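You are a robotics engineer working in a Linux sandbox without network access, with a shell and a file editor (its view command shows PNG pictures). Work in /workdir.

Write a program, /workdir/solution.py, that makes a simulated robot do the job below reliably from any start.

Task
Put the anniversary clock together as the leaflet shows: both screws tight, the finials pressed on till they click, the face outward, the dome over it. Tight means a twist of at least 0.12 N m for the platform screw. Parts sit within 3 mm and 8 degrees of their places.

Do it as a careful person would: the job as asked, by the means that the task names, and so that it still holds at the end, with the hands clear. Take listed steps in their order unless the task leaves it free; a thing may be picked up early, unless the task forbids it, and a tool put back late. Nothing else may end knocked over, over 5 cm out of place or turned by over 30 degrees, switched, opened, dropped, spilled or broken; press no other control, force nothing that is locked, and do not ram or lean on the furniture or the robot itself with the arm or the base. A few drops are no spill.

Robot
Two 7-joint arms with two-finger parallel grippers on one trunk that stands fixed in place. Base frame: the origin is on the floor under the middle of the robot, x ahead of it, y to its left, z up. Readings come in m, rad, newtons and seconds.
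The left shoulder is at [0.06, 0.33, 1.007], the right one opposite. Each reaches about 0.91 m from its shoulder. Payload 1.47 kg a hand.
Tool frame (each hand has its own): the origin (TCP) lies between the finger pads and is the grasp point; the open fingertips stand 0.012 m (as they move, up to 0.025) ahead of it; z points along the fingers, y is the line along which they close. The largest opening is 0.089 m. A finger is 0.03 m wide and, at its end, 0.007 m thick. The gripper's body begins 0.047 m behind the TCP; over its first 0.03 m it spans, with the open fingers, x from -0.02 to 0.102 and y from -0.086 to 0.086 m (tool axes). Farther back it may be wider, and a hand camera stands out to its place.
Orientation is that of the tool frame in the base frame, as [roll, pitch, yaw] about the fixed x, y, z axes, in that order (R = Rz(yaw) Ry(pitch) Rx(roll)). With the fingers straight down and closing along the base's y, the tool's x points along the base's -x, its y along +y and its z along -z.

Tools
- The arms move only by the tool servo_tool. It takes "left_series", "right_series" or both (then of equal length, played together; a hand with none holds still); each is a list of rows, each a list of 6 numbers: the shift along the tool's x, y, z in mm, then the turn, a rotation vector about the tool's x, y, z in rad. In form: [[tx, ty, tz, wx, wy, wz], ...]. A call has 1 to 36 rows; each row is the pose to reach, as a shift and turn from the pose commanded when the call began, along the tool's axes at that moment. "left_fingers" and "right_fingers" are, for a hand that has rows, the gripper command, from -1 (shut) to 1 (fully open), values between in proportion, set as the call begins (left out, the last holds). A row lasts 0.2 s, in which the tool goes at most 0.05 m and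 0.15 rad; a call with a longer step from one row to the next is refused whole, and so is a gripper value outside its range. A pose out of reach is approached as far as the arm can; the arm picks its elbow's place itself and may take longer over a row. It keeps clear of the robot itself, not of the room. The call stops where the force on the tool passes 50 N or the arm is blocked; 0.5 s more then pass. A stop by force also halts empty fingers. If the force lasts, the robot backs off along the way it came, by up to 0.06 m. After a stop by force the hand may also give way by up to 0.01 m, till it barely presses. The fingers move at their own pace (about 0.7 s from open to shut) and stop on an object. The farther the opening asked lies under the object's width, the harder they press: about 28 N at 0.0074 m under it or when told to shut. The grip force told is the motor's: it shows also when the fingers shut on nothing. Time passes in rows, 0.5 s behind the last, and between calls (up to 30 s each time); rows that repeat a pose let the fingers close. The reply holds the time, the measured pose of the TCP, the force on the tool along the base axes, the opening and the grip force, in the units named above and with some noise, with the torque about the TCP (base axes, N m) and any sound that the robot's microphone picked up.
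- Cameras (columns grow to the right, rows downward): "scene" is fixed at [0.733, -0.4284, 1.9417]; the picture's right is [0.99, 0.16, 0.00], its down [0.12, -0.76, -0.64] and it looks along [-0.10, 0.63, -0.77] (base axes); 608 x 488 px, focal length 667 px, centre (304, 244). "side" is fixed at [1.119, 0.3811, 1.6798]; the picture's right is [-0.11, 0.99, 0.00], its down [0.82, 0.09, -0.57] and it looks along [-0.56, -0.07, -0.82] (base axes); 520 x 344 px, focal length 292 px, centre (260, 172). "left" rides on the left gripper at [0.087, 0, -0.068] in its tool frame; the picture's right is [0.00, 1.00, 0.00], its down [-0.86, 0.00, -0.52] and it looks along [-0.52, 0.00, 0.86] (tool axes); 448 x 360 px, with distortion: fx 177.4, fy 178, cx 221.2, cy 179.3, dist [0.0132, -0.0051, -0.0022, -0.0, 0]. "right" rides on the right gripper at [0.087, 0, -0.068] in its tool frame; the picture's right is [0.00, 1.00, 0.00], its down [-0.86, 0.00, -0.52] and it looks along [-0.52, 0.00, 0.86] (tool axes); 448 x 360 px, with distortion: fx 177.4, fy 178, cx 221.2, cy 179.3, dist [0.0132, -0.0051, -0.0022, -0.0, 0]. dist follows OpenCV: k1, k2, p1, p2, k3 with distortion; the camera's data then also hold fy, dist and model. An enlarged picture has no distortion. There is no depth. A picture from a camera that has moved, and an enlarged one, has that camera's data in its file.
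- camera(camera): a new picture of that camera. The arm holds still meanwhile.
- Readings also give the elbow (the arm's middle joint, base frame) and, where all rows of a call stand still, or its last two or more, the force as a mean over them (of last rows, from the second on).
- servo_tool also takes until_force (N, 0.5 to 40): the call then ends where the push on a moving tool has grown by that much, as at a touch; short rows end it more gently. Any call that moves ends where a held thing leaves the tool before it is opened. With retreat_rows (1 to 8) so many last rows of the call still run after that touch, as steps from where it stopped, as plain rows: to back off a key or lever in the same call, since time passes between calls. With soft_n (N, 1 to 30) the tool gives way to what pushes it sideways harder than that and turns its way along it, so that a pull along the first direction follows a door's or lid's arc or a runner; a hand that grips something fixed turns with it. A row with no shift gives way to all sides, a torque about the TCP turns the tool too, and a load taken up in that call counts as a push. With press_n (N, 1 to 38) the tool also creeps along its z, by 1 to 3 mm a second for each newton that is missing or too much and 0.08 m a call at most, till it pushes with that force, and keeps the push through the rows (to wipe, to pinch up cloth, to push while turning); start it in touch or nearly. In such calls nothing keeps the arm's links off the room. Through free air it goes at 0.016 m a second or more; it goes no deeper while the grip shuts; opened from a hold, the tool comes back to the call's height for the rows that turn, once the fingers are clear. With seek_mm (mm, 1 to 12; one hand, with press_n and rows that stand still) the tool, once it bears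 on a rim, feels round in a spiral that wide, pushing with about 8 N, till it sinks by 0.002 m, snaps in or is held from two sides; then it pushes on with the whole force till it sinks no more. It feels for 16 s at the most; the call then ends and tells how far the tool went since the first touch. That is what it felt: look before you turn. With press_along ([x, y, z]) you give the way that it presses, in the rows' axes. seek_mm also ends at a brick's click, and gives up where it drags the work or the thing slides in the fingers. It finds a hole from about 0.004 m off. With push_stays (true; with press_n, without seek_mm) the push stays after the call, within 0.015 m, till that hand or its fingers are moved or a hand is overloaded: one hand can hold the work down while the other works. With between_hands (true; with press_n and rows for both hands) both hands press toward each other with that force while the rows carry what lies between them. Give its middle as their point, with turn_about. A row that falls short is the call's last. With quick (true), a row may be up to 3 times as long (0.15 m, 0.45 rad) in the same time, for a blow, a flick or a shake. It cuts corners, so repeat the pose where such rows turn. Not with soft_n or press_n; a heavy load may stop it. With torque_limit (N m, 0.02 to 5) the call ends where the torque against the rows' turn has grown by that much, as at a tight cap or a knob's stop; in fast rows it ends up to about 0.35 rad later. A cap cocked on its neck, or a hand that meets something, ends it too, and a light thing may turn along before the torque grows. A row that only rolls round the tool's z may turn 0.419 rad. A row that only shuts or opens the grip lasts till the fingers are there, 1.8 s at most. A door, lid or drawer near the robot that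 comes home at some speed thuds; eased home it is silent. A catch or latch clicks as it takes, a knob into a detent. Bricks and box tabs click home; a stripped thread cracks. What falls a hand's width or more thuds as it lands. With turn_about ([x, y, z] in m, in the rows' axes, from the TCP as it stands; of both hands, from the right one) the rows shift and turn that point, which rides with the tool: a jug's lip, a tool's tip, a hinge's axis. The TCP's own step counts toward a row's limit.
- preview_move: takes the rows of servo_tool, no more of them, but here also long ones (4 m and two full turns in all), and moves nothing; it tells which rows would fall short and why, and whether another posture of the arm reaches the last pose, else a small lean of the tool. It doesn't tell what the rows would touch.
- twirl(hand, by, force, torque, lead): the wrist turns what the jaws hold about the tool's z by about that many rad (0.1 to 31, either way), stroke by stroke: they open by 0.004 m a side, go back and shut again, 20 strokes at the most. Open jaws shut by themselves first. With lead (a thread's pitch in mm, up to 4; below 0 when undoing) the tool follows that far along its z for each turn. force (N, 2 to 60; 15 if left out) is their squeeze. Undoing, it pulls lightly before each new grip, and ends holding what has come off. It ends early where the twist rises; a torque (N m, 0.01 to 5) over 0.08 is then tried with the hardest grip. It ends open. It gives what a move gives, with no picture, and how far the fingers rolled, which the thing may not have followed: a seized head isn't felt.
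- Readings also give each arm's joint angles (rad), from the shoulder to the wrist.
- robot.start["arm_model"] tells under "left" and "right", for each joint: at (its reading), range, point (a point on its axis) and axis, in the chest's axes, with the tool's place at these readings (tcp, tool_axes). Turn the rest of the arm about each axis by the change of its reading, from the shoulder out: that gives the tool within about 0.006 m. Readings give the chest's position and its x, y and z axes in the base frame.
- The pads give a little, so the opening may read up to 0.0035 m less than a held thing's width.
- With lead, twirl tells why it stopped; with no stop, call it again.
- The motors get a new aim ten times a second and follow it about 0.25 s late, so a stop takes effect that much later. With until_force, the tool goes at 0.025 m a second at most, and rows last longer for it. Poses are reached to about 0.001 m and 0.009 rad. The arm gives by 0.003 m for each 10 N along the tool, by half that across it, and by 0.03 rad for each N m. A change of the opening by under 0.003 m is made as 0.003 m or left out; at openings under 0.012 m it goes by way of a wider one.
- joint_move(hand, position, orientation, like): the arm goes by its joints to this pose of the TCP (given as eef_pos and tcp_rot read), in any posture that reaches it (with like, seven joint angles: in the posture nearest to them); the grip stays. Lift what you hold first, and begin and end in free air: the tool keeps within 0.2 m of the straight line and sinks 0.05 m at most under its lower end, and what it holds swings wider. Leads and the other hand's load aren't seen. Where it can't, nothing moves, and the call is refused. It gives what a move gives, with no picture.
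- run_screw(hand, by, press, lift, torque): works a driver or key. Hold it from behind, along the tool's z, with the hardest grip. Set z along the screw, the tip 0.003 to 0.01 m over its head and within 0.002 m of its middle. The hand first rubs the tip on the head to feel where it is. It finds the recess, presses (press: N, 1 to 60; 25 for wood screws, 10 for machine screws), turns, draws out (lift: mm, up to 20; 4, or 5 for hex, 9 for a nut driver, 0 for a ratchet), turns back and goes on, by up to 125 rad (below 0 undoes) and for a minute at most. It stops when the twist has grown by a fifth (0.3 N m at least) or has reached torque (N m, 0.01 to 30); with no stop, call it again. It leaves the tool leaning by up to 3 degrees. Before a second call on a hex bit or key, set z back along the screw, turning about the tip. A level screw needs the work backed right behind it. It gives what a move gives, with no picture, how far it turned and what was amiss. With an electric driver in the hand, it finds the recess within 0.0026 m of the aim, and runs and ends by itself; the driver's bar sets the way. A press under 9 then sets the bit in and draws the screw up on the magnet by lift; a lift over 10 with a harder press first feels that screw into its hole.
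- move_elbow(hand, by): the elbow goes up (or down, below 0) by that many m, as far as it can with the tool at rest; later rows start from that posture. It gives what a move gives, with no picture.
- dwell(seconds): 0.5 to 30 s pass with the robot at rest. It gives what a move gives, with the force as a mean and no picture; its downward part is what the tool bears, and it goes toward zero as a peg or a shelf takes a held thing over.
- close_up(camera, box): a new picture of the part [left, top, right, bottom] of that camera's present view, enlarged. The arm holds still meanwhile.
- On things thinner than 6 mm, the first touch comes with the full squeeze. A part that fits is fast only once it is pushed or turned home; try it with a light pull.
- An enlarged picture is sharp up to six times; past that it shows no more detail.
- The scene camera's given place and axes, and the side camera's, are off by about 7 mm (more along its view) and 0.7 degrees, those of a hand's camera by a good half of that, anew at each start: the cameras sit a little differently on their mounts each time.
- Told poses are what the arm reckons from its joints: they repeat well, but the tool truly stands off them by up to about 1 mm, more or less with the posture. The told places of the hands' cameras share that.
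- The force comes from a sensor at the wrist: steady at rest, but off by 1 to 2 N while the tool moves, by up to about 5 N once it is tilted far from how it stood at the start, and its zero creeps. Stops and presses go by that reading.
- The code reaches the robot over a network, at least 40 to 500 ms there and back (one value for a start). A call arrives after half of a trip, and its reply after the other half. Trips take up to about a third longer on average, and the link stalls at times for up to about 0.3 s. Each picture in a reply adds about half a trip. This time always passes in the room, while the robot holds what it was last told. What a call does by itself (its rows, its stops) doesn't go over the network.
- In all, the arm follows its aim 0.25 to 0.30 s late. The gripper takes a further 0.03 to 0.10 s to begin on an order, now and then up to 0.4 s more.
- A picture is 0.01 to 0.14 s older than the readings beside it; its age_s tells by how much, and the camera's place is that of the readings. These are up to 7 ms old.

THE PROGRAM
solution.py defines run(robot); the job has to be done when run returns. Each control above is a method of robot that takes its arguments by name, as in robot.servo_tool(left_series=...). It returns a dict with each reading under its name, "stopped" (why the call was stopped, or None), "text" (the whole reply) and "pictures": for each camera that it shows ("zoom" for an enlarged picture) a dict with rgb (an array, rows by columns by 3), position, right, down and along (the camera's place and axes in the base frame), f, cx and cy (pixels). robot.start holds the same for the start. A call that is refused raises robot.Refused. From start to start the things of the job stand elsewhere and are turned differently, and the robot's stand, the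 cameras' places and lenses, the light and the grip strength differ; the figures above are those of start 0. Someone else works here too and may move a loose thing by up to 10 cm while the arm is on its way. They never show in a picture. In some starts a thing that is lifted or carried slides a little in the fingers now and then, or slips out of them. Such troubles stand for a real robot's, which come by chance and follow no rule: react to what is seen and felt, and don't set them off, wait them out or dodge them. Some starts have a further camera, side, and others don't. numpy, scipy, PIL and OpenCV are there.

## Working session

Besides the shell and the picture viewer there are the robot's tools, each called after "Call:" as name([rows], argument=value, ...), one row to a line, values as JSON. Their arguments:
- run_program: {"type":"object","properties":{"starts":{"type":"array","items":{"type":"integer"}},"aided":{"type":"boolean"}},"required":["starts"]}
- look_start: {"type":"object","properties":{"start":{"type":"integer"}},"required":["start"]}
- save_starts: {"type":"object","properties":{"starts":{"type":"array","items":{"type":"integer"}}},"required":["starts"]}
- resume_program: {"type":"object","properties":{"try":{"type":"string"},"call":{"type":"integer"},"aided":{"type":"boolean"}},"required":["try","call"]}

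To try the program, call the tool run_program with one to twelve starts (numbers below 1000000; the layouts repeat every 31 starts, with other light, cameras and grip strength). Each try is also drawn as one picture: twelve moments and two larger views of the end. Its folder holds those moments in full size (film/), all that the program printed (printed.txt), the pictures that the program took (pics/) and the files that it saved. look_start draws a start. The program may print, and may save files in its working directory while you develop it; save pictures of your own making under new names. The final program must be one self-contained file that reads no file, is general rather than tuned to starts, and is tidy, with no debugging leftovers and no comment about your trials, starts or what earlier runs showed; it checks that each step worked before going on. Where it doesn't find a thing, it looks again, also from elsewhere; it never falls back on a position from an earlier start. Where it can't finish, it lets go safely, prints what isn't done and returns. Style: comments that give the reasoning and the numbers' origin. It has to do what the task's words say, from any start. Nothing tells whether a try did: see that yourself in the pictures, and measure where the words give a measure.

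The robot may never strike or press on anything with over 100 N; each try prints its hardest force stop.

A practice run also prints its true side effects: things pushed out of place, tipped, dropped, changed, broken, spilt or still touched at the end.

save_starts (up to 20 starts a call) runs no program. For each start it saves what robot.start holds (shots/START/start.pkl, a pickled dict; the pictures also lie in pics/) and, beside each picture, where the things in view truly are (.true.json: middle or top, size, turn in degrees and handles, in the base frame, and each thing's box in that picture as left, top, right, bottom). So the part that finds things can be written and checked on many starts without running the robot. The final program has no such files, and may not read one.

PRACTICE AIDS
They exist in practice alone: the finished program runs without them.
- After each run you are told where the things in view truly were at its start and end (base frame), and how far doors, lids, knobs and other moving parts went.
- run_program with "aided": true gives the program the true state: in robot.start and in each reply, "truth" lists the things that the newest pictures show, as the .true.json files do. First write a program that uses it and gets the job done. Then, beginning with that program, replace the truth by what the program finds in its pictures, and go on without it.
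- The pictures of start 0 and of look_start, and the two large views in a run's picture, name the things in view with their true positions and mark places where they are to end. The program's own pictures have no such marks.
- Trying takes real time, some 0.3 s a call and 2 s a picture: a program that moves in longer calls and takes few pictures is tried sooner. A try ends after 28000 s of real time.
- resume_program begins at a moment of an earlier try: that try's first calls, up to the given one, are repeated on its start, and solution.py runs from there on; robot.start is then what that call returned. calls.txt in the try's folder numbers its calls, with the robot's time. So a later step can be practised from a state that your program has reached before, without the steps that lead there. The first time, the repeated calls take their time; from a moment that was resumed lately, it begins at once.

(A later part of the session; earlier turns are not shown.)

```bash
cd /workdir; ls; wc -l src/*.py
```

```text
dev
pics
runs
shots
solution.py
src
start0
    99 src/a_geom.py
    87 src/b_solid.py
   196 src/c_models.py
   246 src/d_vision.py
   210 src/e_arm.py
   423 src/f_world.py
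   270 src/g_find.py
   523 src/h_hands.py
   617 src/i_job.py
  2671 total
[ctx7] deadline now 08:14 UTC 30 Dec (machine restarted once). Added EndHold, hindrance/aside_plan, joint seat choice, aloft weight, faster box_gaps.
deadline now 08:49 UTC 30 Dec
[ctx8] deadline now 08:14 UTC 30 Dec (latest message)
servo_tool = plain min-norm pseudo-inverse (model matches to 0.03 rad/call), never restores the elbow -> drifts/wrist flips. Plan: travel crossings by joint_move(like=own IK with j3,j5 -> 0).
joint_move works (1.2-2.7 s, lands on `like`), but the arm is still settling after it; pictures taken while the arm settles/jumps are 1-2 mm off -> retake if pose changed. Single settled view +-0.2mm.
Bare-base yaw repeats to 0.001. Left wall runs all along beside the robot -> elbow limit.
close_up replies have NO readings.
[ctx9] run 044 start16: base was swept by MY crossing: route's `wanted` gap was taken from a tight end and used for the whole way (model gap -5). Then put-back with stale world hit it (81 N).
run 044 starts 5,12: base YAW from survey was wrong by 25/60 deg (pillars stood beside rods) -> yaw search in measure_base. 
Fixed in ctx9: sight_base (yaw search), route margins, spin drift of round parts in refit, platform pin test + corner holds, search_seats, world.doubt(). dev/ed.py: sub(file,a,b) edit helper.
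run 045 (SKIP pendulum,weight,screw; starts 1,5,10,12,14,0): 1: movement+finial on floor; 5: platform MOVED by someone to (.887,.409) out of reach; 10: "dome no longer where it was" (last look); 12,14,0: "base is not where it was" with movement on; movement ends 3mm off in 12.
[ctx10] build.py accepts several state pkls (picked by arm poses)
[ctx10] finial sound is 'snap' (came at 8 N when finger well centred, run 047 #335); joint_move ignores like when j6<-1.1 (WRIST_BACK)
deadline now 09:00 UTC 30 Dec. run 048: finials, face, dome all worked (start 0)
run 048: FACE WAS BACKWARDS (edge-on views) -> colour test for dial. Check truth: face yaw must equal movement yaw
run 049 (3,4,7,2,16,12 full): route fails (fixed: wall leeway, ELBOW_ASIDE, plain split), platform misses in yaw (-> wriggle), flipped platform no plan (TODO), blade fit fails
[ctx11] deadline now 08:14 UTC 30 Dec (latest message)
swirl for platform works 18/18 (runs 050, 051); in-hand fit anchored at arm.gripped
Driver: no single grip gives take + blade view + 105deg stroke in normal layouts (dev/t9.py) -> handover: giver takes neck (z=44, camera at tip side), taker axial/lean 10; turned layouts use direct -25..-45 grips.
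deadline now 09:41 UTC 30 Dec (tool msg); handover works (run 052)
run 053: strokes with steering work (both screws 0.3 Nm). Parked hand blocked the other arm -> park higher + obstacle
```

```bash
cd /workdir; cat dev/t10.py; echo ------; cat dev/t8.py; echo -----; cat dev/off.py; echo ----; cat dev/dbg.py; cat dev/build.py; cat dev/lg.sh
```

```text
exec(open('/workdir/dev/t9.py').read().split("if __name__=='__main__':\n  G")[0])
class Q(P):
    def sight_blade(j,arm): pass
    def grasp(j,plan,pose):
        plan.arm.go(pose@plan.grip.pose); plan.arm.grip(plan.grip.width); plan.arm.held=plan.thing,inv(plan.grip.pose); plan.arm.plan=plan
        print(' meet',(pose[:3,3]*1000).round(),pose[:3,2].round(1),[round(float(a.twist(a.pose)),1) for a in j.arms],end='')
    def pick(j,plan,views): super().pick(plan,views); plan.arm.plan=plan
    def set_down(j,arm,pose,look=True): super().set_down(arm,pose)
    def drive(j,arm,seat,start): print(' lean %.0f'%(np.degrees(np.arcsin(arm.plan.grip.pose[2,0]))),end=''); super().drive(arm,seat,start)
for s in map(int,sys.argv[1:]):
    j=offline('/workdir/dev/states/%d.pkl'%s,s,Q); with_truth_rest(j,s); upto(j,'movement'); t0=time.time(); print(s,end=':')
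    try: j.tighten()
    except Trouble as t: print('**',t,end='')
    print(' %.0fs'%(time.time()-t0),flush=True)
------
# offline planning over saved survey states
import warnings; warnings.simplefilter('ignore')
exec(open('/workdir/dev/off.py').read()); VERBOSE=0
tilt=lambda T:np.degrees(angle(T[:3,2],UP))
class P(Dev):
    def note(j,*a): pass
    def examine(j,arm,thing):
        T=j.vantage(arm,thing.middle,thing.solid.radius); j.travel(arm,T,opening=FULL_OPENING); return []
    def pick(j,plan,views):
        j.last=plan; G=plan.taken@plan.grip.pose; j.travel(plan.arm,backed(G,.04),G,backed(G,.04),opening=plan.grip.width+plan.spare+.01); plan.arm.grip(plan.grip.width); plan.arm.held=plan.thing,inv(plan.grip.pose)
    def carry(j,arm,pose,h):
        G=pose@inv(arm.held[1]); j.travel(arm,raised(G,h),G,raised(G,.04)); arm.held=None
    def set_down(j,arm,pose):
        p=j.last; th=p.thing; j.carry(arm,pose,.03)
        if th.solid is SCREWDRIVER and pose is p.taken: return
        print(' %s %s%.1f(t%.0f>%.0f h%.0f %s)'%(th.kind.name[:6],arm.name[0],p.cost,tilt(th.pose),tilt(pose),1000*(apply(pose,th.solid.points)[:,2].min()-j.world.ground(pose[:3,3])),(pose[:2,3]*1000).round()),end='')
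        th.pose=pose; m=th.middle
        if th.solid is SCREW and 55<tilt(pose)<85: th.pose=shift(m[0],m[1],j.world.ground(m))@turn(z=azimuth(-pose[:3,2]))@th.kind.rests[1]
        elif th.solid is WEIGHT: th.pose=raised(pose,j.world.ground(m)-apply(pose,th.solid.points)[:,2].min())
    def insert(j,arm,seat):
        p=j.last; j.carry(arm,p.put,seat.clear+.025)
        if p.cost>3: print(' %s %s%.1f'%(seat.kind.name[:4],arm.name[0],p.cost),end='')
        p.thing.pose=p.put; p.thing.host=j.host(seat); seat.thing=p.thing
    def measure_host(j,*a): pass
    def aim_at(j,*a): pass
    def search_seats(j,*a): pass
    def press_home(j,seat): seat.snug=True
    def run_down(j,seat): seat.snug=True
    def drive(j,arm,seat,start):
        if seat is j.screws[0]: print(' drv %s%.1f'%(arm.name[0],j.last.cost),end='')
        held=arm.held; j.carry(arm,start,.04); arm.held=held; seat.tight=True
_route=route
def route(arm,room,goal,opening):
    try: return _route(arm,room,goal,opening)
    except Trouble:
        print('\n  ROUTE',arm.name,'held',arm.held and arm.held[0].kind.name,[f.name for f in traceback.extract_stack()[-6:-2]])
        for T,q in((arm.pose,arm.reading('joint angles')),(goal,arm.posture(goal))):
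            o=[]
            for h in np.arange(0,.3,.02):
                q=None if q is None else arm.solve(raised(T,h),q); o.append('%.0f%s'%(1000*room.free(arm,raised(T,h),opening),'x' if q is None else ''))
            print('   ',(T[:3,3]*1000).round(),'z',T[:3,2],'tw %.1f'%arm.twist(T),'q',arm.posture(T),' '.join(o))
        raise
def sim(j,skip=()):
    out=[]
    for words,act in iter(lambda:next(j.undone(),None),None):
        out.append(words)
        if out.count(words)>5: print(' LOOP',words,end=''); return
        try: act()
        except Trouble as t:
            for a in j.arms: a.held=None
            print(' **%s: %s**'%(words,t),end=''); pickle.dump(j.state(),open('/tmp/fail_%d_%s.pkl'%(s,words.split()[2]),'wb'))
            if 'tighten' in words:
                for q in j.screws: q.tight=True
                continue
            if 'fit' not in words: return
            seat=act.args[0][0]; L=j.loose(seat.kind); th=L[0] if L else part(seat.kind.name,np.eye(4)); print((th.middle*1000).round(),'t%.0f'%tilt(th.pose),end='')
            th.pose=j.goal(seat); th.host=j.host(seat); seat.thing=th
def with_truth_rest(j,s):
    for p in j.world.parts:
        x=min([x for x in truth(s) if NAMES.get(x['name'])==p.kind.name],key=lambda x:norm(p.middle-x['centre']),default=None)
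        if not x or p.solid is SCREWDRIVER or norm(p.middle-x['centre'])>.015: continue
        if p.kind.name=='screw' and x['tilt'] in(0,180): p.pose=shift(*x['centre'][:2],j.world.ground(x['centre']))@p.kind.rests[2*bool(x['tilt'])]
        elif x['tilt']==0: p.pose=upright(p.pose); p.pose=shift(*(np.array(x['centre'])-p.middle)*[0,0,1])@p.pose if p.kind.name in('face','platform') else p.pose
if __name__=='__main__':
  for s in map(int,sys.argv[1:]):
    j=offline('/workdir/dev/states/%d.pkl'%s,s,P); with_truth_rest(j,s); t0=time.time(); print(s,end=':'); sim(j); print('  %.0fs'%(time.time()-t0),flush=True)
-----
OFFLINE=1
exec(open('/workdir/dev/tools.py').read()); load(); exec(open('/workdir/dev/dbg.py').read().replace('def overlay','def overlay2').replace('overlay(v','overlay2(v'))
class FakeRobot:
    """goes wherever it is told; no contacts"""
    Refused=RuntimeError
    def __init__(s,start=1,reply=None):
        s.start=pk('/workdir/shots/%d/start.pkl'%start); s.start.update(reply or {}); s.n=0; s.r={k:v for k,v in s.start.items() if k!='pictures'}; s.r['stopped']=None; s.rows=0
    def pose(s,h):
        T=shift(*s.r[h+'_eef_pos']); T[:3,:3]=Rotation.from_euler('xyz',s.r[h+'_tcp_rot']).as_matrix(); return T
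    def servo_tool(s,**a):
        s.n+=1; s.r=dict(s.r)
        for h in HANDS:
            if h+'_series' in a:
                rows=np.array(a[h+'_series']); assert 1<=len(rows)<=36; s.rows+=len(rows); P=[np.eye(4)]+[from_row(r*[MM,MM,MM,1,1,1]) for r in rows]
                for A,B in zip(P,P[1:]): d=to_row(inv(A)@B); assert norm(d[:3])<.05 and norm(d[3:])<.15,d
                T=s.pose(h)@P[-1]; s.r[h+'_eef_pos']=T[:3,3]; s.r[h+'_tcp_rot']=Rotation.from_matrix(T[:3,:3]).as_euler('xyz')
                arm=s.arms[HANDS.index(h)]; q=np.array(s.r[h+'_joint angles']); T0=T@inv(P[-1])
                for X in P[1:]:
                    q=arm.solve(T0@X,q); assert q is not None,'row out of reach'
                s.r[h+'_joint angles']=q; s.r[h+'_elbow']=arm.chain(q)[1][3]
                if h+'_fingers' in a: s.r[h+'_gripper_width']=.0445*(1+a[h+'_fingers'])
        return s.r
    def joint_move(s,hand,position,orientation,like):
        s.n+=1; s.r=dict(s.r); s.r.update({hand+'_eef_pos':position,hand+'_tcp_rot':orientation,hand+'_joint angles':like,hand+'_elbow':s.arms[HANDS.index(hand)].chain(np.array(like))[1][3]}); return s.r
def offline(f=None,start=1,cls=None):
    s=None
    if f: s=pk(glob.glob(f)[0]) if isinstance(f,str) else f; s=s.get('world',s)
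    j=(cls or Dev)(FakeRobot(start,s and s['reply']))
    j.robot.arms=j.arms
    if s: j.restore(s); j.restored=False
    return j
def saved_view(j,f):
    d=pk(f); v=loadview(f,j.arms[HANDS.index(d['arm'])].eye); v.hidden_by=[(fingers(d['w']),v.tool)]; return v
----
import pickle, time, traceback
np.set_printoptions(suppress=True, linewidth=200, precision=2)
NAMES={'clock base':'base','pendulum':'pendulum','pendulum weight':'weight','pillar':'pillar','platform':'platform','clock movement':'movement','clock face':'face','clear dome':'dome','platform screw':'screw','finial':'finial','stubby screwdriver':'screwdriver'}
def overlay(view,items,others=()):
    im=view.rgb[:,:,::-1].copy()
    for solid,T in items:
        pl,n,wi,wo=outline(view,solid,T,others,4)
        for p,w in zip(view.project(apply(T,pl)),wi):
            cv2.circle(im,(int(round(p[0]*16)),int(round(p[1]*16))),8,(255,0,255) if w==BRASS else (0,0,255),-1,cv2.LINE_AA,4)
    return im
LOG=open('log.txt','a') if not globals().get('OFFLINE') else None
def log(*a):
    if LOG: print(*a,file=LOG,flush=True)
    elif globals().get('VERBOSE',1): print(*a)
QL=[]
class Counted:
    def __init__(s,r): s.r=r; s.n=globals().get('CALL0',0); s.start=r.start; s.Refused=r.Refused; s.truth=r.start.get('truth'); s.last=r.start
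    def __getattr__(s,k):
        f=getattr(s.r,k)
        def g(**a):
            s.n+=1; out=f(**a)
            if out.get('truth'): s.truth=out['truth']
            if k=='joint_move':
                h=a['hand']; d=np.array(out[h+'_joint angles'])-a['like']; log('   #%d jm'%s.n,h,'dt %.1f'%(out['t']-s.last['t']),'dq %.2f'%np.abs(np.array(a['like'])-s.last[h+'_joint angles']).max(),'dp %.2f'%norm(np.array(a['position'])-s.last[h+'_eef_pos']),'miss %.2f %.1f'%(norm(d),1000*norm(np.array(a['position'])-out[h+'_eef_pos'])),np.array(a['like']).round(1),out['stopped'] or '',out.get('heard') or '')
            elif k not in('close_up','servo_tool','camera','dwell'): log('   #%d'%s.n,k,a,'->',{q:v for q,v in out.items() if not q.startswith(('left','right','chest','text','pictures','truth'))})
            elif out.get('heard') or (out.get('stopped') and 'until_force' not in a): log('   #%d'%s.n,k,'heard',out.get('heard'),'stopped',out.get('stopped'))
            if any('out of reach' in q for q in out) or 'blocked' in str(out.get('stopped')):
                h=a.get('hand') or ('left' if 'left_series' in a else 'right')
                log('   #%d SHORT'%s.n,h,'pos',out[h+'_eef_pos'],'rot',out[h+'_tcp_rot'],'q',out[h+'_joint angles'],'elbow',out[h+'_elbow'],'rows',len(a.get(h+'_series',[])),np.round(a.get(h+'_series',[[0]])[-1],2),'from',s.last[h+'_eef_pos'],s.last[h+'_tcp_rot'],s.last[h+'_joint angles'])
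            if k in('servo_tool','joint_move','twirl','move_elbow'):
                h=a.get('hand') or ('left' if 'left_series' in a else 'right')
                QL.append((s.n,h,k,a.get(h+'_series'),*[[r[h+'_'+x] for x in('eef_pos','tcp_rot','joint angles','elbow')] for r in(s.last,out)]))
                if len(QL)%20==0: pickle.dump(QL,open('q.pkl','wb'))
            if 'left_eef_pos' in out: s.last=out
            return out
        return g
class Noting:
    def dump(self,f,v,**k): pickle.dump(dict(rgb=v.rgb,f=v.f,c=v.centre,told=v.told,off=v.eye.offset,red=v.eye.table_red,arm=[x.name for x in self.arms if x.eye is v.eye][0],w=[x.opening for x in self.arms if x.eye is v.eye][0],world=self.state(),**k),open(f+'.pkl','wb'))
    def note(self,tag,*a):
        if tag=='survey':
            for k,v in enumerate(a[0]):
                cv2.imwrite('n%04d_pan%d.jpg'%(self.robot.n,k),overlay(v,[t.placed for t in self.world.things]))
                if globals().get('KEEP'): self.dump('n%04d_pan%d'%(self.robot.n,k),v)
            a=['table %.4f'%self.world.table]+['\n      %s %s t%.0f'%(p.kind.name,(p.middle*1000).round(0),np.degrees(angle(p.pose[:3,2],UP))) for p in self.world.parts if not p.host]
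        if tag=='step' and self.base and LOG: self.save(''.join(c for c in a[0].replace('fit the','').replace('to go','') if c.isalnum()))
        if len(a)>=3 and isinstance(a[0],Thing):
            th,T,views=a[:3]; nm=th.kind.name if th.kind else 'bit'
            others=self.world.near(th.middle,th.solid.radius+.06,[th]+[x.held[0] for x in self.arms if x.held]) if th.kind else ()
            for k,v in enumerate(views):
                f='n%04d_%s_%s%d'%(self.robot.n,tag.replace(' ',''),nm,k)
                cv2.imwrite(f+'.jpg',overlay(v,[(th.solid,T)],others))
                if globals().get('KEEP'): self.dump(f,v,T=T,T0=th.pose,name=nm,held=[(x.held[0].kind.name,x.held[1]) for x in self.arms if x.held])
            a=(nm,(apply(T,th.solid.middle)*1000).round(1),'tilt %.1f'%np.degrees(angle(T[:3,2],UP)))+a[3:]
        log('#%d t=%.0f'%(self.robot.n,self.link.reply['t']),tag,*[round(float(x),4) if isinstance(x,float) else x for x in a])
    def free_hands(self):
        import sys
        if sys.exc_info()[1]: log('TROUBLE',sys.exc_info()[1],[f.name for f in traceback.extract_tb(sys.exc_info()[2])]); self.ntroubles=getattr(self,'ntroubles',0)+1
        super().free_hands()
        if getattr(self,'ntroubles',0)>=globals().get('MAXT',99): self.TRIES=0
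    def state(self):
        P=self.world.parts; W=self.world
        return dict(n=self.robot.n,table=W.table,top=W.top,boards=[b.pose for b in W.boards],scenery=[b.pose for b in W.scenery],parts=[(p.kind.name,p.pose,P.index(p.host) if p.host else None) for p in P],
          seats=[(P.index(s.thing) if s.thing else None,s.snug,s.tight) for s in self.seats],cradle=self.cradle,eyes=[(a.eye.offset,a.eye.table_red) for a in self.arms],
          lens={h:{k:self.lens[h][k] for k in('f','cx','cy')} for h in HANDS},arm_model=self.robot.start['arm_model'],reply={k:v for k,v in self.link.reply.items() if k not in('pictures','text','truth','arm_model')})
    def save(self,name): pickle.dump(self.state(),open('s%04d_%s.pkl'%(self.robot.n,name),'wb'))
    def restore(self,s):
        W=self.world=World(s['table']); W.top=s['top']; W.boards=[Thing(b,T) for b,T in zip((LEFT_BOARD,RIGHT_BOARD),s['boards'])]; W.scenery=[Thing(LEAFLET,T) for T in s['scenery']]
        P=W.parts=[part(n,T) for n,T,h in s['parts']]
        for p,(n,T,h) in zip(P,s['parts']): p.host=None if h is None else P[h]
        for q,(i,a,b) in zip(self.seats,s['seats']): q.thing=None if i is None else P[i]; q.snug,q.tight=a,b
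        self.base=next(p for p in P if p.kind.name=='base'); self.cradle=s['cradle']; self.vantages={k:[] for k in range(3)}
        for a,(o,g) in zip(self.arms,s['eyes']): a.eye.offset,a.eye.table_red=o,g
        self.restored=True; self.settle_in()
    def survey(self,afresh=False):
        if getattr(self,'restored',False): self.restored=False
        else: super().survey(afresh)
class Dev(Noting,Job): pass
def begin(cls,robot):
    r=Counted(robot); s=min(map(pickle.loads,STATE),key=lambda s:sum(norm(np.array(s['reply'][h+'_eef_pos'])-robot.start[h+'_eef_pos']) for h in HANDS)) if 'STATE' in globals() else None
    if s: r.n=globals().get("CALL0",s["n"]); r.start=dict(r.start); r.start['arm_model']=s['arm_model']; r.start['pictures']={h:dict(s['lens'][h],rgb=np.zeros((360,448,3),np.uint8)) for h in HANDS}
    j=cls(r); j.seats=[q for q in j.seats if q.kind.name not in globals().get('SKIP',())]
    if s: j.restore(s)
    return j
def run(robot):
    t0=time.time(); j=begin(Dev,robot)
    try: j.work()
    except Exception: print(traceback.format_exc()[-200:]); log(traceback.format_exc())
    try: j.finish()
    except Exception: log(traceback.format_exc())
    pickle.dump(QL,open('q.pkl','wb')); print('calls',j.robot.n,'t %.0f real %.0f'%(j.link.reply['t'],time.time()-t0))
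import glob,sys,pickle,base64
src=''.join(open(f).read() for f in sorted(glob.glob('/workdir/src/*.py'))).rstrip()+'\n'
for f in sys.argv[1:]:
    if f.endswith('.pkl'): src+='\nimport pickle,base64\nSTATE=globals().get("STATE",[])+[base64.b64decode(%r)]\n'%base64.b64encode(open(f,'rb').read())
    elif '=' in f: src+='\n'+f+'\n'
    else: src+='\n\n'+open(f).read()
compile(src,'solution.py','exec'); open('/workdir/solution.py','w').write(src); print(len(src.splitlines()),'lines')
#!/bin/bash
# lg.sh run from to : compact log between call numbers
python3 - "$@" <<'P'
import sys,re
on=False; a,b=int(sys.argv[2]),int(sys.argv[3]); skip=sys.argv[4] if len(sys.argv)>4 else 'line up|^      | jm '
for l in open('/workdir/runs/%s/log.txt'%sys.argv[1]):
    m=re.match(r'\s*#(\d+)',l)
    if m: on=a<=int(m.group(1))<=b
    if on and not re.search(skip,l):
        l=re.sub(r'\s+',' ',l).replace('[ ','[').replace(' ]',']'); l=re.sub(r' t=\d+','',l); l=re.sub(r'(\.\d\d)\d+',r'\1',l) if 'SHORT' not in l else l
        print(l[:420 if 'SHORT' in l else 190])
P
```

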